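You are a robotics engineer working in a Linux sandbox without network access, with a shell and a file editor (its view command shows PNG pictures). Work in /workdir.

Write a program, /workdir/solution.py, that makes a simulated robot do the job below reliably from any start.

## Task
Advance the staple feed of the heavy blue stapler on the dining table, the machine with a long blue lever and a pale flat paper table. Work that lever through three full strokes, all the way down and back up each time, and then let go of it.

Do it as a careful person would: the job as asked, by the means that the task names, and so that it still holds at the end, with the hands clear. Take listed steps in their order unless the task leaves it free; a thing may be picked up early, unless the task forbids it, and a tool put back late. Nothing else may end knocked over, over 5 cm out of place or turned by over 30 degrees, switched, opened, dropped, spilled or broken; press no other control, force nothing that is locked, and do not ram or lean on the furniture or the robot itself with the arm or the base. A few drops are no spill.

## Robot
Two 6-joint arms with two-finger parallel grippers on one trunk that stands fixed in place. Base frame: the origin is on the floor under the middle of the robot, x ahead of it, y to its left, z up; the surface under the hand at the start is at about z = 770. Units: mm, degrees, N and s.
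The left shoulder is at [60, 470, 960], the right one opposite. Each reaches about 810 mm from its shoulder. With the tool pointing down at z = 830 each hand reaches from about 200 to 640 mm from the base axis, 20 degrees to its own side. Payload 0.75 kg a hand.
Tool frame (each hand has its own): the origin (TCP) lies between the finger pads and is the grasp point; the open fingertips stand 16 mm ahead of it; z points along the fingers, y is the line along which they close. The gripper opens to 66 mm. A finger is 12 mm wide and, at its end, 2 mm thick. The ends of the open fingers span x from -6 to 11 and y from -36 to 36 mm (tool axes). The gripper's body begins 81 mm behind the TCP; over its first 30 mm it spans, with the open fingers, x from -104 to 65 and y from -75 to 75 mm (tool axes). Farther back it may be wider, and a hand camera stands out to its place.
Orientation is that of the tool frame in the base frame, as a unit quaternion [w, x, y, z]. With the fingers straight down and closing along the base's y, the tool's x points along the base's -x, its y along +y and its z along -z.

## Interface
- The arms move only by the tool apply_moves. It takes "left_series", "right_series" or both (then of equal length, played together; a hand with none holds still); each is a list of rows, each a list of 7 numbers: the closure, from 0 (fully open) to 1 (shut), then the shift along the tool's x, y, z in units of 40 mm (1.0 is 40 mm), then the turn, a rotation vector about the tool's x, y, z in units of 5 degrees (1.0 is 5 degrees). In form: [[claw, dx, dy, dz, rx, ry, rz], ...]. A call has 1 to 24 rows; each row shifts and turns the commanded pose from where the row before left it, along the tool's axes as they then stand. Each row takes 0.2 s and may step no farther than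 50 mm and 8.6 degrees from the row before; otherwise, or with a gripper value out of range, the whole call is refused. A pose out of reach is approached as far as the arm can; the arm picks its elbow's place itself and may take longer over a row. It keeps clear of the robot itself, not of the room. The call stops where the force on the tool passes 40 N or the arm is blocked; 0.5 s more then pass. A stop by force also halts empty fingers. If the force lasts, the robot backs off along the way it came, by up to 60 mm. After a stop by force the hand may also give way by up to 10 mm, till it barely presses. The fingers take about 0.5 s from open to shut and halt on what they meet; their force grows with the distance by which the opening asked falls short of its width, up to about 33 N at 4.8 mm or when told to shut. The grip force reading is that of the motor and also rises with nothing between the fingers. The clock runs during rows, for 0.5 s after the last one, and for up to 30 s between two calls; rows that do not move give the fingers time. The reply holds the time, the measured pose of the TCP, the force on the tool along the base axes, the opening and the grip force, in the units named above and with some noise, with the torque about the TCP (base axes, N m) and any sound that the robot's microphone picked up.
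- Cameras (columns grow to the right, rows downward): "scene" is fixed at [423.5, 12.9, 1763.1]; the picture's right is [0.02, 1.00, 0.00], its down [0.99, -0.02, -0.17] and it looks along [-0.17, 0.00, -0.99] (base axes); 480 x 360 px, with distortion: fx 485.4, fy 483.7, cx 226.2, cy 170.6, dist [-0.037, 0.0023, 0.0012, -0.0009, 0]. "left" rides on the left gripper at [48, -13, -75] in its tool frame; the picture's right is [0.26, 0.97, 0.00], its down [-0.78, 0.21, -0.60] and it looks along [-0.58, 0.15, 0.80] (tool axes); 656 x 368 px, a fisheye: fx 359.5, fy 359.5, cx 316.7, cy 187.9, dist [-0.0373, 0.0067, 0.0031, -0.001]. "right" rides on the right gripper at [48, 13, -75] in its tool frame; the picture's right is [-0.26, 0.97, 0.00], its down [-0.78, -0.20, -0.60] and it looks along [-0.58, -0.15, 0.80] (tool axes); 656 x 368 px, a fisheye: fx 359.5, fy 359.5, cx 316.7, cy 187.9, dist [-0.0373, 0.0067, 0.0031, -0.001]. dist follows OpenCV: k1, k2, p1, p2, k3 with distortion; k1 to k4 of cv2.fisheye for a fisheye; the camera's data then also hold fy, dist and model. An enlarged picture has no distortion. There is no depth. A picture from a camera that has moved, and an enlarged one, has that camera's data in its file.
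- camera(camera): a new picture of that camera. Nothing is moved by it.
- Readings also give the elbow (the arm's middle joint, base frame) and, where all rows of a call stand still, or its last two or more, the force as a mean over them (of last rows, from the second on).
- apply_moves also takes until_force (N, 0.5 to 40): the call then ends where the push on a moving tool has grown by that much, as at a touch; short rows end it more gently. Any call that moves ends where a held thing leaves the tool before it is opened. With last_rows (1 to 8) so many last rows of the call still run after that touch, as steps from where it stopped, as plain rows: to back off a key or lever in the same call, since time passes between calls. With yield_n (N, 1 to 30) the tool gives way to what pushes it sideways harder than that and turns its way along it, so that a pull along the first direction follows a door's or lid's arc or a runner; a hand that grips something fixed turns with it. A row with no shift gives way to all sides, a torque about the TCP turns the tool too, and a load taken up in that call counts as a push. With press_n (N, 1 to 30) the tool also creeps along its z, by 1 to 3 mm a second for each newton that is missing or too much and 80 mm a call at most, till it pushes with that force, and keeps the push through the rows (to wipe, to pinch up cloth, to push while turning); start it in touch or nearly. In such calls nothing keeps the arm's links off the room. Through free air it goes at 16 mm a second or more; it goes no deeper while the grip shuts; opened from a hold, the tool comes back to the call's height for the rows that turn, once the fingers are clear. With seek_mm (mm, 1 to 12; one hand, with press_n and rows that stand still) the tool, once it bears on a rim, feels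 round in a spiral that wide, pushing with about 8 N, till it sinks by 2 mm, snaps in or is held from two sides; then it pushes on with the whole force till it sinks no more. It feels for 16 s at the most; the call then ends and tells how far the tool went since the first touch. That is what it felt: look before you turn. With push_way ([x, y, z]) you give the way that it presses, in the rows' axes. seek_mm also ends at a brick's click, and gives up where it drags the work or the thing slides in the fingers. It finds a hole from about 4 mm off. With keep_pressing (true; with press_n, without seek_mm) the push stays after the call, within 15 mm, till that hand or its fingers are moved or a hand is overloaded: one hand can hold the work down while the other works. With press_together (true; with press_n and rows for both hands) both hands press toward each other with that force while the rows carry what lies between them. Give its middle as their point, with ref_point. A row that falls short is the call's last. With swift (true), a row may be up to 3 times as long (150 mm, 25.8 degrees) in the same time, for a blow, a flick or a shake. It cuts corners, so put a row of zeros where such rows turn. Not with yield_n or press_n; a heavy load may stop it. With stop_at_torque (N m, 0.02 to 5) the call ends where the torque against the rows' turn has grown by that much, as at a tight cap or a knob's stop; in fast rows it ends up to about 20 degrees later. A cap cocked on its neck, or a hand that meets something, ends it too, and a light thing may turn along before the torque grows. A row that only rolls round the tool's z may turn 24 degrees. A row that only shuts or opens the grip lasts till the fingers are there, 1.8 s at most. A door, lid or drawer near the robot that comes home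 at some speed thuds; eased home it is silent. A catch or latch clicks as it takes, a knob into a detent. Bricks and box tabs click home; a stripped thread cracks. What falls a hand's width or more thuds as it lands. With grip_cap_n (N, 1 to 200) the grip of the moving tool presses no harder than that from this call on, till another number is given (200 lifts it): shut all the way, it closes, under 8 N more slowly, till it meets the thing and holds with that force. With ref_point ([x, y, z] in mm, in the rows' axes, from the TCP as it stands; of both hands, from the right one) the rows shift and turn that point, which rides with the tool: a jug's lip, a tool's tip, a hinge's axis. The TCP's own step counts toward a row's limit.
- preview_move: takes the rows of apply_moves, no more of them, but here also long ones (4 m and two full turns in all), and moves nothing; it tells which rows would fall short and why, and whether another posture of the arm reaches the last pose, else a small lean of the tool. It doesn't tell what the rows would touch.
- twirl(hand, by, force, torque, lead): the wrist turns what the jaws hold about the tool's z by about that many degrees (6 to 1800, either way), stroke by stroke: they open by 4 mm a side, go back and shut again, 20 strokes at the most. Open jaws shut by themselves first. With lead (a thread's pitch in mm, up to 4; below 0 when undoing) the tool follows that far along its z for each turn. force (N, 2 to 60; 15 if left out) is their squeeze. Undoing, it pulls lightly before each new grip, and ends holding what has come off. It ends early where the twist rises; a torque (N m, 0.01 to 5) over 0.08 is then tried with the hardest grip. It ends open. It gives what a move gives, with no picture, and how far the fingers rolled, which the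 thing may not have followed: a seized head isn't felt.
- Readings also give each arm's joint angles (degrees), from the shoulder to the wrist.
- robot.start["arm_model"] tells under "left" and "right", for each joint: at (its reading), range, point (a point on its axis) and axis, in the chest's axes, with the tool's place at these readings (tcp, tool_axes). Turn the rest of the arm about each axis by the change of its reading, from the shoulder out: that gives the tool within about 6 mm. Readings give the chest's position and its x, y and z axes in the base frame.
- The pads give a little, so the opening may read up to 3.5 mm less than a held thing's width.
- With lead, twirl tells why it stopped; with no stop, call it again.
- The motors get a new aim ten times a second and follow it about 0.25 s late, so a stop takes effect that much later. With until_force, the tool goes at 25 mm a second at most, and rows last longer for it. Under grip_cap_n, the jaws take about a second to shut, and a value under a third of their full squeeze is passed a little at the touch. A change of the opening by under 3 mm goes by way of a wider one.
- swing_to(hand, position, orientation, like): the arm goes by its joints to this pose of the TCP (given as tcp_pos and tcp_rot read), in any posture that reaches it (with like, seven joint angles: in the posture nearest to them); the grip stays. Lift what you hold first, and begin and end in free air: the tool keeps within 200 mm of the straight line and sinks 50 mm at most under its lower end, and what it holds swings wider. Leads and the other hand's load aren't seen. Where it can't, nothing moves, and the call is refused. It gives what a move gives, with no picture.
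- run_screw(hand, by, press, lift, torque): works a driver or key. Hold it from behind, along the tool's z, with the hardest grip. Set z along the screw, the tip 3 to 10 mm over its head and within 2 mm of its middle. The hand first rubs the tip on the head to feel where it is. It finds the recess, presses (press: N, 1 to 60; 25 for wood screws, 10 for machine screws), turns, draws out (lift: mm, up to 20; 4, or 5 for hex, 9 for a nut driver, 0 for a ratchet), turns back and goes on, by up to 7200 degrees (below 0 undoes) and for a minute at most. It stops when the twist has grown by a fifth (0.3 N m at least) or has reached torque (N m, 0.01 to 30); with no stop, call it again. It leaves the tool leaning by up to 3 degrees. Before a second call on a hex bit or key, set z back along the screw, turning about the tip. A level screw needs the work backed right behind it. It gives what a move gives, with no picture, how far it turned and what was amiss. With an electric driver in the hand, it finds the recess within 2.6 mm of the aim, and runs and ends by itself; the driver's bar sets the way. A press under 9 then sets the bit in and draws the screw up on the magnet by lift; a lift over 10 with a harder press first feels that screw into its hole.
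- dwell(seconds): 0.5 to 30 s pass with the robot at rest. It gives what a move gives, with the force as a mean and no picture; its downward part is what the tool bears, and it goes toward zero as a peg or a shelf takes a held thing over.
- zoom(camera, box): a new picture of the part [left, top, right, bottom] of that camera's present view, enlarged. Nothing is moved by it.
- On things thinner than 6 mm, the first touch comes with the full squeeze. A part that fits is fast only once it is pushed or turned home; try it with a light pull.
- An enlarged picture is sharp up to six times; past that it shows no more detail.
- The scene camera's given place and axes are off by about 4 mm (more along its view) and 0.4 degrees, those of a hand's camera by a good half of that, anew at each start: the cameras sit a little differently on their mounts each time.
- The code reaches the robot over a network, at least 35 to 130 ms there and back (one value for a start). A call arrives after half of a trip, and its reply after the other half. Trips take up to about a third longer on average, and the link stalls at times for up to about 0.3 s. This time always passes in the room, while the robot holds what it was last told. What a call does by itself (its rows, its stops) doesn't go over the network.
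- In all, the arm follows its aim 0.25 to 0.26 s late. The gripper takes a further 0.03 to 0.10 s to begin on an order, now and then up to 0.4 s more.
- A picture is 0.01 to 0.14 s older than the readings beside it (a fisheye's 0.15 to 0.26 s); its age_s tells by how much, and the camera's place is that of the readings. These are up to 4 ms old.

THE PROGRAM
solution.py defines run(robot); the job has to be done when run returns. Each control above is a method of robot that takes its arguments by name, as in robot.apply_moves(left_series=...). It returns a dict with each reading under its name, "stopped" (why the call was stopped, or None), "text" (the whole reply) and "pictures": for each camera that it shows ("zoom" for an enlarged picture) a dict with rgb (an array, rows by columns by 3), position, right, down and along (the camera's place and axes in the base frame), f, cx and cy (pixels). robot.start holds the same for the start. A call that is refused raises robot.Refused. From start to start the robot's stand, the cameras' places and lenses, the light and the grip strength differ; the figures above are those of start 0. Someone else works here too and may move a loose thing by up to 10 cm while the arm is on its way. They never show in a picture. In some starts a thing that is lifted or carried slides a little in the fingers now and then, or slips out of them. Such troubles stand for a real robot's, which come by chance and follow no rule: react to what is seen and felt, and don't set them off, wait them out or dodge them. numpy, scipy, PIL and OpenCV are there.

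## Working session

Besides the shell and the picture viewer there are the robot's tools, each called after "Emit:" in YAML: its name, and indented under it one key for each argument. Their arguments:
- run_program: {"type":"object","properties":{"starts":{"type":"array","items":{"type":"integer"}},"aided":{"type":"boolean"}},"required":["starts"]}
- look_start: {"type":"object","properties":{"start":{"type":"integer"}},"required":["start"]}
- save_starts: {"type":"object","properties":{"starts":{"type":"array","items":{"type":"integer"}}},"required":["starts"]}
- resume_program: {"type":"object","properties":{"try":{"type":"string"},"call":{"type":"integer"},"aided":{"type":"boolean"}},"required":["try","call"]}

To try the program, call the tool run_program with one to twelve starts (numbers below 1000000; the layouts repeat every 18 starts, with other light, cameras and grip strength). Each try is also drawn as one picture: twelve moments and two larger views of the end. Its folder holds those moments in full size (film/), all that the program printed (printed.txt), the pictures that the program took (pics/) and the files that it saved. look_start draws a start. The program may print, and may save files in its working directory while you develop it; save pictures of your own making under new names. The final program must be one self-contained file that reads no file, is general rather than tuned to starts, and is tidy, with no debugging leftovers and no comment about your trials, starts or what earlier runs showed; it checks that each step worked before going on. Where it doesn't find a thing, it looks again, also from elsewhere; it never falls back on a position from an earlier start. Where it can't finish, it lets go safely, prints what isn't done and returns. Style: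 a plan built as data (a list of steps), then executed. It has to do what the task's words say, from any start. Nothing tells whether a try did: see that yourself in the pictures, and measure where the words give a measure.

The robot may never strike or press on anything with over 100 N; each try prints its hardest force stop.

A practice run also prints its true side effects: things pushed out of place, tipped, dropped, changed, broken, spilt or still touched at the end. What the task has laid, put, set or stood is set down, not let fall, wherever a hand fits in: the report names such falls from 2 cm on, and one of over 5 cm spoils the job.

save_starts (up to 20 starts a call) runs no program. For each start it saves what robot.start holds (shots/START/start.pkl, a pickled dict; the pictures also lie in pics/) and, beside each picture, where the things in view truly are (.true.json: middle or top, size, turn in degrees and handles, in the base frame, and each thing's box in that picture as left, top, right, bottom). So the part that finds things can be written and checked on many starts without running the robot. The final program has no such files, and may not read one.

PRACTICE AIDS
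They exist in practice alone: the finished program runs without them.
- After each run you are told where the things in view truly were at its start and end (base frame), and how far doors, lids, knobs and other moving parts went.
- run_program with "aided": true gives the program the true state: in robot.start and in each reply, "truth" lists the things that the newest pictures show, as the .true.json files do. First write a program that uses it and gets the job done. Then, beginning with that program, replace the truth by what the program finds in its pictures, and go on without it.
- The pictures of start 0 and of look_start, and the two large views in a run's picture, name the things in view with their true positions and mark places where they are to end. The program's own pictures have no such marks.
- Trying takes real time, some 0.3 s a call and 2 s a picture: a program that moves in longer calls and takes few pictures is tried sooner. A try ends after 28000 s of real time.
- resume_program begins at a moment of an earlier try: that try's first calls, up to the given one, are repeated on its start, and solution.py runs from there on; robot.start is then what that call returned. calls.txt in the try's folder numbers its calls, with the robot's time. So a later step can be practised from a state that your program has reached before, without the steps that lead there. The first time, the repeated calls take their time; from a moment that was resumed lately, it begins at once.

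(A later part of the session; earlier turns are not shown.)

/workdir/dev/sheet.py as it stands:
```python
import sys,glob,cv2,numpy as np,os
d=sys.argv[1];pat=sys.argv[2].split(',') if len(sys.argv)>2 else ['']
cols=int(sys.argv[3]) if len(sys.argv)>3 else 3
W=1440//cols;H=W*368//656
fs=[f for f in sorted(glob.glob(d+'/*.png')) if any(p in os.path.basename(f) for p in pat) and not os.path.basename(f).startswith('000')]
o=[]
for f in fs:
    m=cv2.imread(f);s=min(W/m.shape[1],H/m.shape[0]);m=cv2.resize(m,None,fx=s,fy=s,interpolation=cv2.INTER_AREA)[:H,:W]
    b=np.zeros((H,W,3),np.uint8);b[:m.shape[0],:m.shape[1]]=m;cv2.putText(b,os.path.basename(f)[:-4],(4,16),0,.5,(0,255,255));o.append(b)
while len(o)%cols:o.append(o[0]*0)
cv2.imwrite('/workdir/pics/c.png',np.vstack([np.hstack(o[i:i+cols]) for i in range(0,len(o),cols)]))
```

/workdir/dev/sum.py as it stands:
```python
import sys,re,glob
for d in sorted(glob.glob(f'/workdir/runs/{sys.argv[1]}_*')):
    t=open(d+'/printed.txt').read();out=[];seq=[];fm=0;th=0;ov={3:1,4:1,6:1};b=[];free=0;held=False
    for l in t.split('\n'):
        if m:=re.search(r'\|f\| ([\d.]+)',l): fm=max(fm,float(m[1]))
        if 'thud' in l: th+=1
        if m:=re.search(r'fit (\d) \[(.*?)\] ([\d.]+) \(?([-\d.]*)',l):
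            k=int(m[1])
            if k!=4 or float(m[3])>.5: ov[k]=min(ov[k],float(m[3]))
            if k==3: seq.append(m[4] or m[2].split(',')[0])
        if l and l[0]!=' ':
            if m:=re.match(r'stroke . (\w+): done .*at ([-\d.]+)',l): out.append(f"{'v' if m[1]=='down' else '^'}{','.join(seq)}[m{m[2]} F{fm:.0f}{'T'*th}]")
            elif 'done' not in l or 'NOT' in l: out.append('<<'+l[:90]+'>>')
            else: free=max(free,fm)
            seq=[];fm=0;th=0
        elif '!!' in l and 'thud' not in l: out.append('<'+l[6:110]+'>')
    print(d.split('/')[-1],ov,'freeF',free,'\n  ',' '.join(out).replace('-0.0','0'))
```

```bash
cd /workdir/dev; cat vision.py control.py > ../solution.py; python3 sum.py 019; sed -n '/^MIN_OVERLAP/,$p' control.py | sed -n '1,14p;36,80p'; awk 'length>100' ../solution.py; python3 -m pyflakes ../solution.py 2>&1 | head
```

```text
019_start60 {3: 0.824, 4: 0.687, 6: 0.826} freeF 17.5 
   <<INJECT stale [ 40. -70.   0.]>> <<bring the hands beside it: the stapler has moved>> v47.1,47.8,50.0,50.0,50.0[m49.7 F34T] ^0[m0.1 F16] v47.6,49.6,50.0,50.0,50.0[m49.7 F25T] ^0[m0.1 F14] v47.4,49.6,50.0,50.0,50.0[m49.6 F26T] ^0[m0.3 F12]
019_start61 {3: 0.813, 4: 0.788, 6: 0.819} freeF 20.0 
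   <<INJECT stale [-45.  30.   0.]>> <<take hold of the lever: the stapler has moved>> v45.9,47.8,50.0,50.0,50.0[m49.2 F24T] ^0[m0.1 F26] v45.6,47.7,50.0,50.0,50.0[m49.2 F26T] ^0.3[m0.3 F16] v45.7,48.0,50.0,50.0,50.0[m49.3 F25T] ^0.1[m0.3 F17]
019_start62 {3: 0.813, 4: 0.69, 6: 0.796} freeF 17.0 
   <<INJECT stale [-30.  90.   0.]>> <<bring the hands beside it: the stapler has moved>> v47.0,48.4,50.0,50.0,50.0[m49.7 F26T] ^0.2[m0.1 F13] v47.4,49.6,50.0,50.0,50.0[m49.8 F22T] ^0.1[m0.1 F13] v47.4,49.2,50.0,50.0,50.0[m49.9 F25T] ^0.1[m0.0 F13]
019_start63 {3: 0.819, 4: 0.823, 6: 0.823} freeF 18.0 
   <<INJECT stale [ 40. -70.   0.]>> <<bring the hands beside it: the stapler has moved>> v45.3,47.2,49.7,50.0,50.0,50.0[m49.2 F29T] ^0[m0.2 F18] v45.9,48.2,50.0,50.0,50.0[m49.2 F31T] ^0[m0.1 F16] v46.0,48.3,50.0,50.0,50.0[m49.2 F29T] ^0[m0 F21]
MIN_OVERLAP = 0.55
GRIP_RADIUS = 155.0         # from the hinge to the fingers
GRIP_MIDDLE = 4.0           # the middle of lever and pad, over the lever's axis
HELD_WIDTHS = (17.0, 36.0)  # openings with the lever between the fingers
OPEN_WIDTH = 55.0           # least opening of fingers that have let go
STAND_OFF = 160.0           # beside the lever, where the whole stapler is in view
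TRAVEL_HEIGHT = 240.0       # over the hinge, clear of the lever's tip
SPRING_LEAD = 20.0          # command beyond the lower stop that the spring takes up anyway
MAX_LEAD = 70.0
FIRM_PUSH = 32.0            # N, as read


def grip_pose(side, angle, back=0.0, lead=0.0):
    """The working hand in the stapler's frame, fingers over and under the lever.
    def __init__(self, robot):
        self.robot = robot
        self.arms = {1: Arm(robot, "left"), -1: Arm(robot, "right")}
        self.side = 1           # of the working hand
        self.stapler = None
        self.angle = 0.0        # of the lever, as last measured
        self.zero = 0.0         # what the watching camera measures with the lever at rest
        self.lead = 0.0         # how far the command lies below the lever's arc
        self.give = {}          # how far it has given way sideways, at each end of the arc
        self.engaged = False    # whether the fingers may be round the lever

    @property
    def worker(self):
        return self.arms[self.side]

    @property
    def watcher(self):
        return self.arms[-self.side]

    @property
    def holding(self):
        return self.worker.closure == 1 and HELD_WIDTHS[0] < self.worker.width < HELD_WIDTHS[1]

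    def grip(self, angle, back=0.0, lead=0.0):
        return compose(self.stapler, grip_pose(self.side, angle, back, lead))

    def scene(self):
        return View(self.robot.camera(camera="scene")["pictures"]["scene"])

    def draw_aside(self, ahead=380.0):
        """Take the raised hands out of the scene's view, wrists unwound, looking inward."""
        for side, arm in self.arms.items():
            position = np.array([ahead, 240.0 * side, TABLE_Z + 360.0])
            arm.go((position, turn(-40 * side * X) @ turn(180 * Y)))

    def views(self):
        """Ever more views: the scene as it is, then with the hands aside and from them."""
        yield self.scene()
        for ahead in (380.0, 280.0):
            self.draw_aside(ahead)
            yield self.scene()
            for arm in self.arms.values():
                yield arm.look()

    def locate(self):
python3.13: No module named pyflakes
```

Emit:
run_program:
  starts: [1001,2002,3003,4004,5005,6006,7007,8008,9009,10010,11011,12012]

```text
start 1001: the program ran to its end; ended at 121 s after 96 calls; force stops 0; side effects: none; picture: runs/020_start1001/film.png
truly, at the start (base frame, mm): heavy stapler lever middle [483.0, -30.0, 959.0], turned to -0.0 degrees (shut 0.0, open 50.0); bill booklet middle [390.0, -25.0, 791.0], turned -90.0 degrees; heavy stapler middle [427.0, -30.0, 826.0], turned -90.0 degrees; heavy stapler staple magazine middle [573.0, -30.0, 827.0], slid to 0.0 (shut 0.0, open 85.0)
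truly, at the end (base frame, mm): heavy stapler lever middle [483.0, -30.0, 959.0], turned to -0.0 degrees (shut 0.0, open 50.0); heavy stapler staple magazine middle [573.0, -30.0, 827.0], slid to 0.0 (shut 0.0, open 85.0); heavy stapler middle [427.0, -30.0, 826.0], turned -90.0 degrees; bill booklet middle [390.0, -25.0, 791.0], turned -90.0 degrees; bill booklet middle [592.0, -240.0, 771.0], turned 178.0 degrees; small envelope middle [575.0, -445.0, 772.0], turned -92.0 degrees
truly, parts that move: heavy stapler lever turns from 0 (shut) to 50 (open) degrees: -0 at the start, -0 to 50 on the way, -0 at the end; heavy stapler staple magazine slides from 0 (shut) to 85 (open) mm: 0 at the start, 0 to 0 on the way, 0 at the end; heavy stapler plunger slides from -1 (shut) to 14 (open) mm: 13.1 at the start, 0.1 to 14 on the way, 0.2 at the end
find the stapler: done (lever last seen at 0.0 degrees)
bring the hands beside it: done (lever last seen at 0.0 degrees)
take hold of the lever: done (lever last seen at 0.0 degrees)
stroke 1 down: done (lever last seen at 49.1 degrees)
stroke 1 up: done (lever last seen at -0.0 degrees)
stroke 2 down: done (lever last seen at 49.2 degrees)
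stroke 2 up: done (lever last seen at 0.1 degrees)
stroke 3 down: done (lever last seen at 49.1 degrees)
stroke 3 up: done (lever last seen at -0.1 degrees)
let go of the lever: done (lever last seen at -0.1 degrees)
see that the lever stays up: done (lever last seen at 0.1 degrees)
raise the hands clear: done (lever last seen at 0.1 degrees)

start 2002: the program ran to its end; ended at 129 s after 103 calls; force stops 0; side effects: none; picture: runs/020_start2002/film.png
truly, at the start (base frame, mm): heavy stapler lever middle [483.0, 20.0, 959.0], turned to -0.0 degrees (shut 0.0, open 50.0); bill booklet middle [390.0, 25.0, 791.0], turned -90.0 degrees; heavy stapler middle [428.0, 20.0, 826.0], turned -90.0 degrees; heavy stapler staple magazine middle [573.0, 20.0, 827.0], slid to 0.0 (shut 0.0, open 85.0)
truly, at the end (base frame, mm): heavy stapler lever middle [483.0, 20.0, 959.0], turned to -0.0 degrees (shut 0.0, open 50.0); heavy stapler staple magazine middle [573.0, 20.0, 827.0], slid to 0.0 (shut 0.0, open 85.0); bill booklet middle [592.0, -190.0, 771.0], turned 178.0 degrees; heavy stapler middle [427.0, 20.0, 826.0], turned -90.0 degrees; bill booklet middle [390.0, 25.0, 791.0], turned -90.0 degrees; small envelope middle [575.0, -395.0, 772.0], turned -92.0 degrees
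truly, parts that move: heavy stapler lever turns from 0 (shut) to 50 (open) degrees: -0 at the start, -0 to 50 on the way, -0 at the end; heavy stapler staple magazine slides from 0 (shut) to 85 (open) mm: 0 at the start, 0 to 0 on the way, 0 at the end; two-hole punch lever turns from 0 (shut) to 46 (open) degrees: -0 at the start, -0 to -0 on the way, -0 at the end; heavy stapler plunger slides from -1 (shut) to 14 (open) mm: 12.8 at the start, 0 to 14 on the way, 0.2 at the end
find the stapler: done (lever last seen at 0.0 degrees)
bring the hands beside it: done (lever last seen at 0.0 degrees)
take hold of the lever: done (lever last seen at 0.0 degrees)
stroke 1 down: done (lever last seen at 49.4 degrees)
stroke 1 up: done (lever last seen at 0.1 degrees)
stroke 2 down: done (lever last seen at 49.4 degrees)
stroke 2 up: done (lever last seen at 0.1 degrees)
stroke 3 down: done (lever last seen at 49.5 degrees)
stroke 3 up: done (lever last seen at 0.1 degrees)
let go of the lever: done (lever last seen at 0.1 degrees)
see that the lever stays up: done (lever last seen at 0.1 degrees)
raise the hands clear: done (lever last seen at 0.1 degrees)

start 3003: the program ran to its end; ended at 117 s after 89 calls; force stops 0; side effects: none; picture: runs/020_start3003/film.png
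truly, at the start (base frame, mm): heavy stapler lever middle [483.0, -30.0, 959.0], turned to -0.0 degrees (shut 0.0, open 50.0); bill booklet middle [390.0, -25.0, 791.0], turned -90.0 degrees; heavy stapler middle [428.0, -30.0, 826.0], turned -90.0 degrees; heavy stapler staple magazine middle [573.0, -30.0, 827.0], slid to 0.0 (shut 0.0, open 85.0)
truly, at the end (base frame, mm): heavy stapler lever middle [483.0, -30.0, 959.0], turned to -0.0 degrees (shut 0.0, open 50.0); heavy stapler staple magazine middle [573.0, -30.0, 827.0], slid to 0.0 (shut 0.0, open 85.0); heavy stapler middle [427.0, -30.0, 826.0], turned -90.0 degrees; bill booklet middle [390.0, -25.0, 791.0], turned -90.0 degrees; bill booklet middle [592.0, -240.0, 771.0], turned 178.0 degrees; small envelope middle [575.0, -445.0, 772.0], turned -92.0 degrees
truly, parts that move: heavy stapler lever turns from 0 (shut) to 50 (open) degrees: -0 at the start, -0 to 50 on the way, -0 at the end; heavy stapler staple magazine slides from 0 (shut) to 85 (open) mm: 0 at the start, 0 to 0 on the way, 0 at the end; heavy stapler plunger slides from -1 (shut) to 14 (open) mm: 12.8 at the start, 0 to 14 on the way, 0 at the end
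find the stapler: done (lever last seen at 0.0 degrees)
bring the hands beside it: done (lever last seen at 0.0 degrees)
take hold of the lever: done (lever last seen at 0.0 degrees)
stroke 1 down: done (lever last seen at 49.3 degrees)
stroke 1 up: done (lever last seen at -0.1 degrees)
stroke 2 down: done (lever last seen at 49.3 degrees)
stroke 2 up: done (lever last seen at 0.1 degrees)
stroke 3 down: done (lever last seen at 49.4 degrees)
stroke 3 up: done (lever last seen at 0.2 degrees)
let go of the lever: done (lever last seen at 0.2 degrees)
see that the lever stays up: done (lever last seen at -0.0 degrees)
raise the hands clear: done (lever last seen at -0.0 degrees)

start 4004: the program ran to its end; ended at 117 s after 87 calls; force stops 0; side effects: none; picture: runs/020_start4004/film.png
truly, at the start (base frame, mm): heavy stapler lever middle [483.0, -30.0, 959.0], turned to -0.0 degrees (shut 0.0, open 50.0); bill booklet middle [390.0, -25.0, 791.0], turned -90.0 degrees; heavy stapler middle [428.0, -30.0, 826.0], turned -90.0 degrees; heavy stapler staple magazine middle [573.0, -30.0, 827.0], slid to 0.0 (shut 0.0, open 85.0)
truly, at the end (base frame, mm): heavy stapler lever middle [483.0, -30.0, 959.0], turned to -0.0 degrees (shut 0.0, open 50.0); heavy stapler staple magazine middle [573.0, -30.0, 827.0], slid to 0.0 (shut 0.0, open 85.0); heavy stapler middle [427.0, -30.0, 826.0], turned -90.0 degrees; bill booklet middle [390.0, -25.0, 791.0], turned -90.0 degrees; bill booklet middle [592.0, -240.0, 771.0], turned 178.0 degrees; small envelope middle [575.0, -445.0, 772.0], turned -92.0 degrees
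truly, parts that move: heavy stapler lever turns from 0 (shut) to 50 (open) degrees: -0 at the start, -0 to 50 on the way, -0 at the end; heavy stapler staple magazine slides from 0 (shut) to 85 (open) mm: 0 at the start, 0 to 0 on the way, 0 at the end; heavy stapler plunger slides from -1 (shut) to 14 (open) mm: 12.7 at the start, 0 to 14 on the way, 0 at the end
find the stapler: done (lever last seen at 0.0 degrees)
bring the hands beside it: done (lever last seen at 0.0 degrees)
take hold of the lever: done (lever last seen at 0.0 degrees)
stroke 1 down: done (lever last seen at 49.1 degrees)
stroke 1 up: done (lever last seen at 0.0 degrees)
stroke 2 down: done (lever last seen at 49.2 degrees)
stroke 2 up: done (lever last seen at 0.1 degrees)
stroke 3 down: done (lever last seen at 49.2 degrees)
stroke 3 up: done (lever last seen at 0.2 degrees)
let go of the lever: done (lever last seen at 0.2 degrees)
see that the lever stays up: done (lever last seen at 0.1 degrees)
raise the hands clear: done (lever last seen at 0.1 degrees)

start 5005: the program ran to its end; ended at 120 s after 87 calls; force stops 0; side effects: none; picture: runs/020_start5005/film.png
truly, at the start (base frame, mm): heavy stapler lever middle [483.0, 20.0, 959.0], turned to -0.0 degrees (shut 0.0, open 50.0); bill booklet middle [390.0, 25.0, 791.0], turned -90.0 degrees; heavy stapler middle [428.0, 20.0, 826.0], turned -90.0 degrees; heavy stapler staple magazine middle [573.0, 20.0, 827.0], slid to 0.0 (shut 0.0, open 85.0)
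truly, at the end (base frame, mm): heavy stapler lever middle [483.0, 20.0, 959.0], turned to -0.0 degrees (shut 0.0, open 50.0); heavy stapler staple magazine middle [573.0, 20.0, 827.0], slid to 0.0 (shut 0.0, open 85.0); bill booklet middle [592.0, -190.0, 771.0], turned 178.0 degrees; heavy stapler middle [427.0, 20.0, 826.0], turned -90.0 degrees; bill booklet middle [390.0, 25.0, 791.0], turned -90.0 degrees; small envelope middle [575.0, -395.0, 772.0], turned -92.0 degrees
truly, parts that move: heavy stapler lever turns from 0 (shut) to 50 (open) degrees: -0 at the start, -0 to 50 on the way, -0 at the end; heavy stapler staple magazine slides from 0 (shut) to 85 (open) mm: 0 at the start, 0 to 0 on the way, 0 at the end; two-hole punch lever turns from 0 (shut) to 46 (open) degrees: -0 at the start, -0 to -0 on the way, -0 at the end; heavy stapler plunger slides from -1 (shut) to 14 (open) mm: 13.1 at the start, 0 to 14 on the way, -0 at the end
find the stapler: done (lever last seen at 0.0 degrees)
bring the hands beside it: done (lever last seen at 0.0 degrees)
take hold of the lever: done (lever last seen at 0.0 degrees)
stroke 1 down: done (lever last seen at 49.3 degrees)
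stroke 1 up: done (lever last seen at -0.2 degrees)
stroke 2 down: done (lever last seen at 49.3 degrees)
stroke 2 up: done (lever last seen at 0.1 degrees)
stroke 3 down: done (lever last seen at 49.3 degrees)
stroke 3 up: done (lever last seen at -0.0 degrees)
let go of the lever: done (lever last seen at -0.0 degrees)
see that the lever stays up: done (lever last seen at -0.0 degrees)
raise the hands clear: done (lever last seen at -0.0 degrees)

start 6006: the program ran to its end; ended at 124 s after 95 calls; force stops 0; side effects: none; picture: runs/020_start6006/film.png
truly, at the start (base frame, mm): heavy stapler lever middle [483.0, 20.0, 959.0], turned to -0.0 degrees (shut 0.0, open 50.0); bill booklet middle [390.0, 25.0, 791.0], turned -90.0 degrees; heavy stapler middle [428.0, 20.0, 826.0], turned -90.0 degrees; heavy stapler staple magazine middle [573.0, 20.0, 827.0], slid to 0.0 (shut 0.0, open 85.0)
truly, at the end (base frame, mm): heavy stapler lever middle [483.0, 20.0, 959.0], turned to -0.0 degrees (shut 0.0, open 50.0); heavy stapler staple magazine middle [573.0, 20.0, 827.0], slid to 0.0 (shut 0.0, open 85.0); bill booklet middle [592.0, -190.0, 771.0], turned 178.0 degrees; heavy stapler middle [427.0, 20.0, 826.0], turned -90.0 degrees; bill booklet middle [390.0, 25.0, 791.0], turned -90.0 degrees; small envelope middle [575.0, -395.0, 772.0], turned -92.0 degrees
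truly, parts that move: heavy stapler lever turns from 0 (shut) to 50 (open) degrees: -0 at the start, -0 to 50 on the way, -0 at the end; heavy stapler staple magazine slides from 0 (shut) to 85 (open) mm: 0 at the start, 0 to 0 on the way, 0 at the end; two-hole punch lever turns from 0 (shut) to 46 (open) degrees: -0 at the start, -0 to -0 on the way, -0 at the end; heavy stapler plunger slides from -1 (shut) to 14 (open) mm: 13.3 at the start, 0 to 14 on the way, 0.1 at the end
find the stapler: done (lever last seen at 0.0 degrees)
bring the hands beside it: done (lever last seen at 0.0 degrees)
take hold of the lever: done (lever last seen at 0.0 degrees)
stroke 1 down: done (lever last seen at 49.6 degrees)
stroke 1 up: done (lever last seen at 0.1 degrees)
stroke 2 down: done (lever last seen at 49.6 degrees)
stroke 2 up: done (lever last seen at 0.1 degrees)
stroke 3 down: done (lever last seen at 49.5 degrees)
stroke 3 up: done (lever last seen at 0.2 degrees)
let go of the lever: done (lever last seen at 0.2 degrees)
see that the lever stays up: done (lever last seen at 0.2 degrees)
raise the hands clear: done (lever last seen at 0.2 degrees)

start 7007: the program ran to its end; ended at 126 s after 98 calls; force stops 0; side effects: none; picture: runs/020_start7007/film.png
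truly, at the start (base frame, mm): heavy stapler lever middle [483.0, -30.0, 959.0], turned to -0.0 degrees (shut 0.0, open 50.0); bill booklet middle [390.0, -25.0, 791.0], turned -90.0 degrees; heavy stapler middle [427.0, -30.0, 826.0], turned -90.0 degrees; heavy stapler staple magazine middle [573.0, -30.0, 827.0], slid to 0.0 (shut 0.0, open 85.0)
truly, at the end (base frame, mm): heavy stapler lever middle [483.0, -30.0, 959.0], turned to -0.0 degrees (shut 0.0, open 50.0); heavy stapler staple magazine middle [573.0, -30.0, 827.0], slid to 0.0 (shut 0.0, open 85.0); heavy stapler middle [427.0, -30.0, 826.0], turned -90.0 degrees; bill booklet middle [592.0, -240.0, 771.0], turned 178.0 degrees; bill booklet middle [390.0, -25.0, 791.0], turned -90.0 degrees; small envelope middle [575.0, -445.0, 772.0], turned -92.0 degrees
truly, parts that move: heavy stapler lever turns from 0 (shut) to 50 (open) degrees: -0 at the start, -0 to 50 on the way, -0 at the end; heavy stapler staple magazine slides from 0 (shut) to 85 (open) mm: 0 at the start, 0 to 0 on the way, 0 at the end; heavy stapler plunger slides from -1 (shut) to 14 (open) mm: 12.5 at the start, -0 to 14 on the way, -0 at the end
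find the stapler: done (lever last seen at 0.0 degrees)
bring the hands beside it: done (lever last seen at 0.0 degrees)
take hold of the lever: done (lever last seen at 0.0 degrees)
stroke 1 down: done (lever last seen at 49.7 degrees)
stroke 1 up: done (lever last seen at 0.2 degrees)
stroke 2 down: done (lever last seen at 49.8 degrees)
stroke 2 up: done (lever last seen at 0.2 degrees)
stroke 3 down: done (lever last seen at 49.9 degrees)
stroke 3 up: done (lever last seen at 0.2 degrees)
let go of the lever: done (lever last seen at 0.2 degrees)
see that the lever stays up: done (lever last seen at 0.3 degrees)
raise the hands clear: done (lever last seen at 0.3 degrees)

start 8008: the program ran to its end; ended at 112 s after 84 calls; force stops 0; side effects: none; picture: runs/020_start8008/film.png
truly, at the start (base frame, mm): heavy stapler lever middle [483.0, -30.0, 959.0], turned to -0.0 degrees (shut 0.0, open 50.0); bill booklet middle [390.0, -25.0, 791.0], turned -90.0 degrees; heavy stapler middle [427.0, -30.0, 826.0], turned -90.0 degrees; heavy stapler staple magazine middle [573.0, -30.0, 827.0], slid to 0.0 (shut 0.0, open 85.0)
truly, at the end (base frame, mm): heavy stapler lever middle [483.0, -30.0, 959.0], turned to -0.0 degrees (shut 0.0, open 50.0); heavy stapler staple magazine middle [573.0, -30.0, 827.0], slid to 0.0 (shut 0.0, open 85.0); heavy stapler middle [427.0, -30.0, 826.0], turned -90.0 degrees; bill booklet middle [390.0, -25.0, 791.0], turned -90.0 degrees; bill booklet middle [592.0, -240.0, 771.0], turned 178.0 degrees; small envelope middle [575.0, -445.0, 772.0], turned -92.0 degrees
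truly, parts that move: heavy stapler lever turns from 0 (shut) to 50 (open) degrees: -0 at the start, -0 to 50 on the way, -0 at the end; heavy stapler staple magazine slides from 0 (shut) to 85 (open) mm: 0 at the start, 0 to 0 on the way, 0 at the end; heavy stapler plunger slides from -1 (shut) to 14 (open) mm: 13.4 at the start, -0 to 14 on the way, 0.1 at the end
find the stapler: done (lever last seen at 0.0 degrees)
bring the hands beside it: done (lever last seen at 0.0 degrees)
take hold of the lever: done (lever last seen at 0.0 degrees)
stroke 1 down: done (lever last seen at 49.5 degrees)
stroke 1 up: done (lever last seen at -0.1 degrees)
stroke 2 down: done (lever last seen at 49.5 degrees)
stroke 2 up: done (lever last seen at -0.0 degrees)
stroke 3 down: done (lever last seen at 49.6 degrees)
stroke 3 up: done (lever last seen at 0.4 degrees)
let go of the lever: done (lever last seen at 0.4 degrees)
see that the lever stays up: done (lever last seen at -0.1 degrees)
raise the hands clear: done (lever last seen at -0.1 degrees)

start 9009: the program ran to its end; ended at 123 s after 94 calls; force stops 0; side effects: none; picture: runs/020_start9009/film.png
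truly, at the start (base frame, mm): heavy stapler lever middle [433.0, 20.0, 959.0], turned to -0.0 degrees (shut 0.0, open 50.0); bill booklet middle [340.0, 25.0, 791.0], turned -90.0 degrees; heavy stapler middle [378.0, 20.0, 826.0], turned -90.0 degrees; heavy stapler staple magazine middle [523.0, 20.0, 827.0], slid to 0.0 (shut 0.0, open 85.0)
truly, at the end (base frame, mm): heavy stapler lever middle [433.0, 20.0, 959.0], turned to -0.0 degrees (shut 0.0, open 50.0); heavy stapler staple magazine middle [523.0, 20.0, 827.0], slid to 0.0 (shut 0.0, open 85.0); bill booklet middle [542.0, -190.0, 771.0], turned 178.0 degrees; heavy stapler middle [377.0, 20.0, 826.0], turned -90.0 degrees; bill booklet middle [340.0, 25.0, 791.0], turned -90.0 degrees; small envelope middle [525.0, -395.0, 772.0], turned -92.0 degrees
truly, parts that move: heavy stapler lever turns from 0 (shut) to 50 (open) degrees: -0 at the start, -0 to 50 on the way, -0 at the end; heavy stapler staple magazine slides from 0 (shut) to 85 (open) mm: 0 at the start, 0 to 0 on the way, 0 at the end; two-hole punch lever turns from 0 (shut) to 46 (open) degrees: -0 at the start, -0 to -0 on the way, -0 at the end; heavy stapler plunger slides from -1 (shut) to 14 (open) mm: 12.5 at the start, -0 to 14 on the way, -0 at the end
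find the stapler: done (lever last seen at 0.0 degrees)
bring the hands beside it: done (lever last seen at 0.0 degrees)
take hold of the lever: done (lever last seen at 0.0 degrees)
stroke 1 down: done (lever last seen at 49.3 degrees)
stroke 1 up: done (lever last seen at 0.1 degrees)
stroke 2 down: done (lever last seen at 49.2 degrees)
stroke 2 up: done (lever last seen at 0.0 degrees)
stroke 3 down: done (lever last seen at 49.3 degrees)
stroke 3 up: done (lever last seen at 0.2 degrees)
let go of the lever: done (lever last seen at 0.2 degrees)
see that the lever stays up: done (lever last seen at 0.0 degrees)
raise the hands clear: done (lever last seen at 0.0 degrees)

start 10010: the program ran to its end; ended at 126 s after 88 calls; force stops 0; side effects: none; picture: runs/020_start10010/film.png
truly, at the start (base frame, mm): heavy stapler lever middle [483.0, -30.0, 959.0], turned to -0.0 degrees (shut 0.0, open 50.0); bill booklet middle [390.0, -25.0, 791.0], turned -90.0 degrees; heavy stapler middle [427.0, -30.0, 826.0], turned -90.0 degrees; heavy stapler staple magazine middle [573.0, -30.0, 827.0], slid to 0.0 (shut 0.0, open 85.0)
truly, at the end (base frame, mm): heavy stapler lever middle [483.0, -30.0, 959.0], turned to -0.0 degrees (shut 0.0, open 50.0); heavy stapler staple magazine middle [573.0, -30.0, 827.0], slid to 0.0 (shut 0.0, open 85.0); heavy stapler middle [427.0, -30.0, 826.0], turned -90.0 degrees; bill booklet middle [390.0, -25.0, 791.0], turned -90.0 degrees; bill booklet middle [592.0, -240.0, 771.0], turned 178.0 degrees; small envelope middle [575.0, -445.0, 772.0], turned -92.0 degrees
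truly, parts that move: heavy stapler lever turns from 0 (shut) to 50 (open) degrees: -0 at the start, -0 to 50 on the way, -0 at the end; heavy stapler staple magazine slides from 0 (shut) to 85 (open) mm: 0 at the start, 0 to 0 on the way, 0 at the end; heavy stapler plunger slides from -1 (shut) to 14 (open) mm: 13 at the start, 0 to 14 on the way, -0 at the end
find the stapler: done (lever last seen at 0.0 degrees)
bring the hands beside it: done (lever last seen at 0.0 degrees)
take hold of the lever: done (lever last seen at 0.0 degrees)
stroke 1 down: done (lever last seen at 49.1 degrees)
stroke 1 up: done (lever last seen at 0.0 degrees)
stroke 2 down: done (lever last seen at 48.9 degrees)
stroke 2 up: done (lever last seen at -0.0 degrees)
stroke 3 down: done (lever last seen at 48.9 degrees)
stroke 3 up: done (lever last seen at 0.1 degrees)
let go of the lever: done (lever last seen at 0.1 degrees)
see that the lever stays up: done (lever last seen at -0.1 degrees)
raise the hands clear: done (lever last seen at -0.1 degrees)

start 11011: the program ran to its end; ended at 126 s after 94 calls; force stops 0; side effects: none; picture: runs/020_start11011/film.png
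truly, at the start (base frame, mm): heavy stapler lever middle [483.0, -30.0, 959.0], turned to -0.0 degrees (shut 0.0, open 50.0); bill booklet middle [390.0, -25.0, 791.0], turned -90.0 degrees; heavy stapler middle [428.0, -30.0, 826.0], turned -90.0 degrees; heavy stapler staple magazine middle [573.0, -30.0, 827.0], slid to 0.0 (shut 0.0, open 85.0)
truly, at the end (base frame, mm): heavy stapler lever middle [483.0, -30.0, 959.0], turned to -0.0 degrees (shut 0.0, open 50.0); heavy stapler staple magazine middle [573.0, -30.0, 827.0], slid to 0.0 (shut 0.0, open 85.0); heavy stapler middle [427.0, -30.0, 826.0], turned -90.0 degrees; bill booklet middle [390.0, -25.0, 791.0], turned -90.0 degrees; bill booklet middle [592.0, -240.0, 771.0], turned 178.0 degrees; small envelope middle [575.0, -445.0, 772.0], turned -92.0 degrees
truly, parts that move: heavy stapler lever turns from 0 (shut) to 50 (open) degrees: -0 at the start, -0 to 50 on the way, -0 at the end; heavy stapler staple magazine slides from 0 (shut) to 85 (open) mm: 0 at the start, 0 to 0 on the way, 0 at the end; heavy stapler plunger slides from -1 (shut) to 14 (open) mm: 12.2 at the start, 0 to 14 on the way, 0 at the end
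find the stapler: done (lever last seen at 0.0 degrees)
bring the hands beside it: done (lever last seen at 0.0 degrees)
take hold of the lever: done (lever last seen at 0.0 degrees)
stroke 1 down: done (lever last seen at 49.0 degrees)
stroke 1 up: done (lever last seen at 0.2 degrees)
stroke 2 down: done (lever last seen at 48.9 degrees)
stroke 2 up: done (lever last seen at 0.2 degrees)
stroke 3 down: done (lever last seen at 49.0 degrees)
stroke 3 up: done (lever last seen at 0.2 degrees)
let go of the lever: done (lever last seen at 0.2 degrees)
see that the lever stays up: done (lever last seen at 0.1 degrees)
raise the hands clear: done (lever last seen at 0.1 degrees)

start 12012: the program ran to its end; ended at 120 s after 87 calls; force stops 0; side effects: none; picture: runs/020_start12012/film.png
truly, at the start (base frame, mm): heavy stapler lever middle [433.0, 20.0, 959.0], turned to -0.0 degrees (shut 0.0, open 50.0); bill booklet middle [340.0, 25.0, 791.0], turned -90.0 degrees; heavy stapler middle [378.0, 20.0, 826.0], turned -90.0 degrees; heavy stapler staple magazine middle [523.0, 20.0, 827.0], slid to 0.0 (shut 0.0, open 85.0)
truly, at the end (base frame, mm): heavy stapler lever middle [433.0, 20.0, 959.0], turned to -0.0 degrees (shut 0.0, open 50.0); heavy stapler staple magazine middle [523.0, 20.0, 827.0], slid to 0.0 (shut 0.0, open 85.0); bill booklet middle [542.0, -190.0, 771.0], turned 178.0 degrees; heavy stapler middle [377.0, 20.0, 826.0], turned -90.0 degrees; bill booklet middle [340.0, 25.0, 791.0], turned -90.0 degrees; small envelope middle [525.0, -395.0, 772.0], turned -92.0 degrees
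truly, parts that move: heavy stapler lever turns from 0 (shut) to 50 (open) degrees: -0 at the start, -0 to 50 on the way, -0 at the end; heavy stapler staple magazine slides from 0 (shut) to 85 (open) mm: 0 at the start, 0 to 0 on the way, 0 at the end; two-hole punch lever turns from 0 (shut) to 46 (open) degrees: -0 at the start, -0 to -0 on the way, -0 at the end; heavy stapler plunger slides from -1 (shut) to 14 (open) mm: 13.1 at the start, 0 to 14 on the way, -0 at the end
find the stapler: done (lever last seen at 0.0 degrees)
bring the hands beside it: done (lever last seen at 0.0 degrees)
take hold of the lever: done (lever last seen at 0.0 degrees)
stroke 1 down: done (lever last seen at 49.4 degrees)
stroke 1 up: done (lever last seen at 0.0 degrees)
stroke 2 down: done (lever last seen at 49.5 degrees)
stroke 2 up: done (lever last seen at 0.2 degrees)
stroke 3 down: done (lever last seen at 49.4 degrees)
stroke 3 up: done (lever last seen at 0.1 degrees)
let go of the lever: done (lever last seen at 0.1 degrees)
see that the lever stays up: done (lever last seen at 0.1 degrees)
raise the hands clear: done (lever last seen at 0.1 degrees)
```

```bash
cd /workdir/dev; python3 sheet.py ../runs/020_start10010/pics left 5; cmp ../solution.py ../runs/020_start10010/solution.py && echo same; grep -nEi "truth|open\(|debug|trial|inject|imwrite|pickle" ../solution.py; wc -l ../solution.py; grep -c "NOT DONE" ../runs/020_*/printed.txt | grep -v ":0"
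```

```text
same
186:                trial = min((values + k * step for k in (0, 0.5, 1, 2)),
188:                moved, values, now = length(trial - values), trial, errors(trial)
591 ../solution.py
```

View /workdir/pics/c.png

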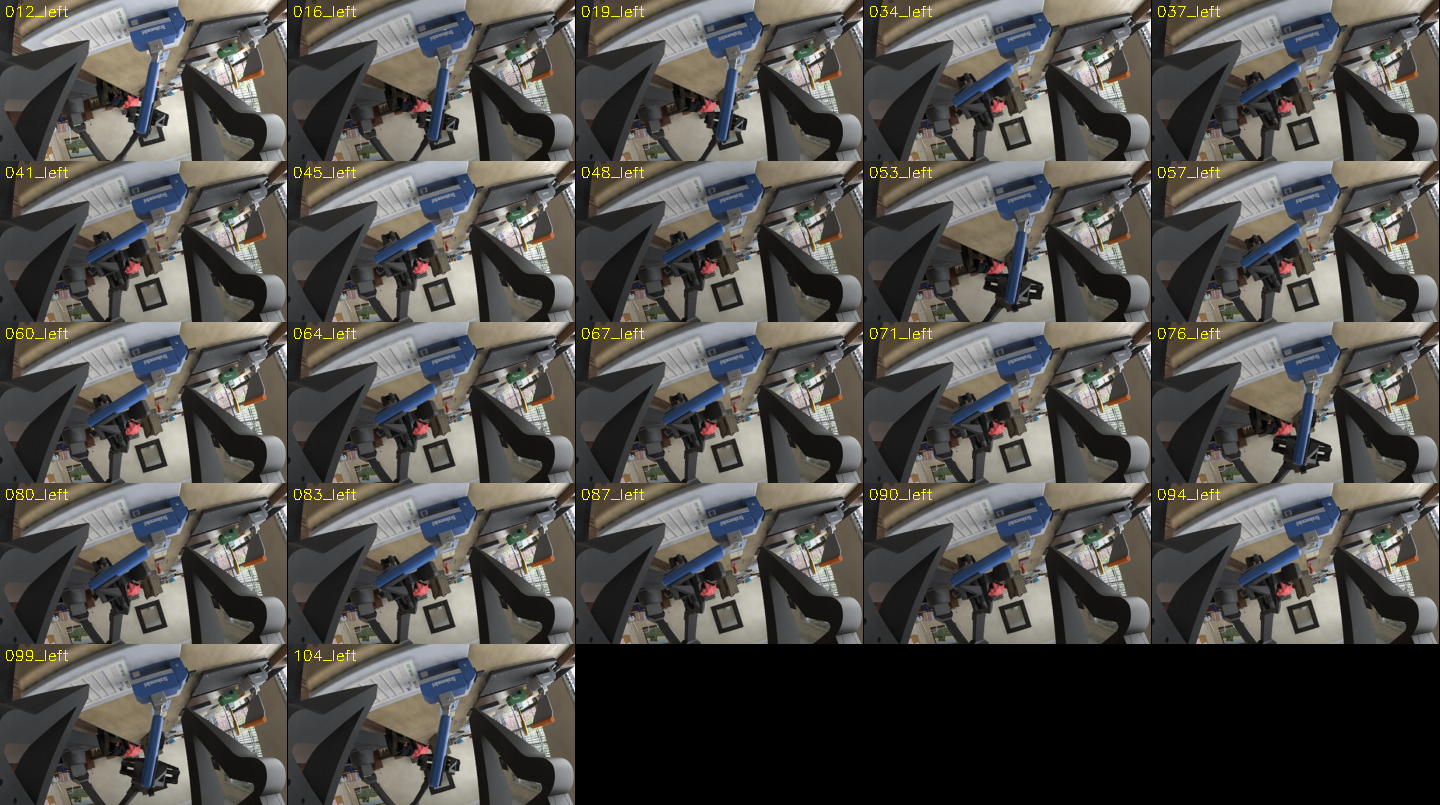

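View /workdir/runs/020_start10010/film.png

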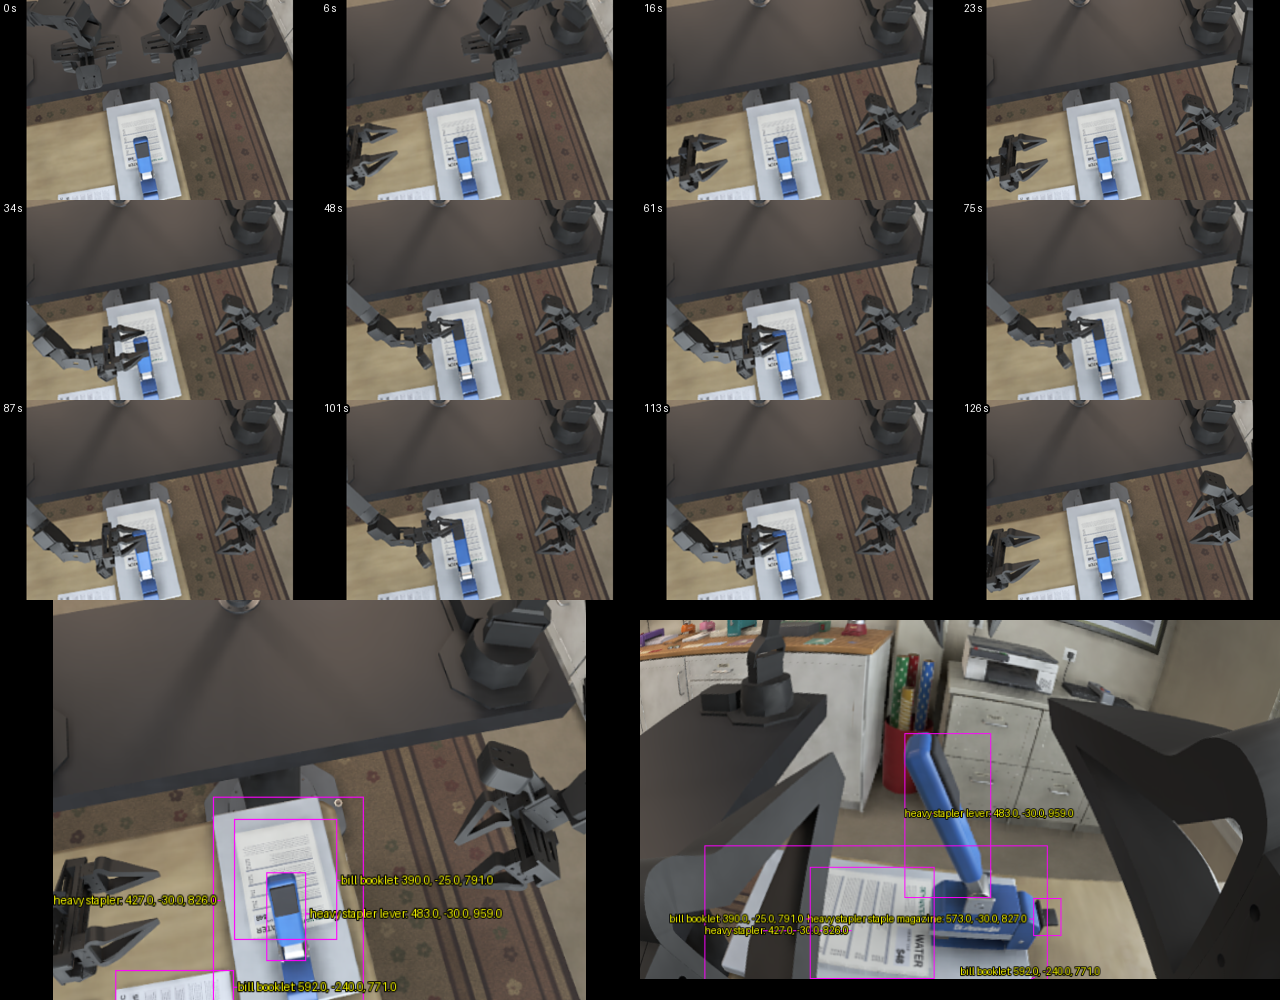

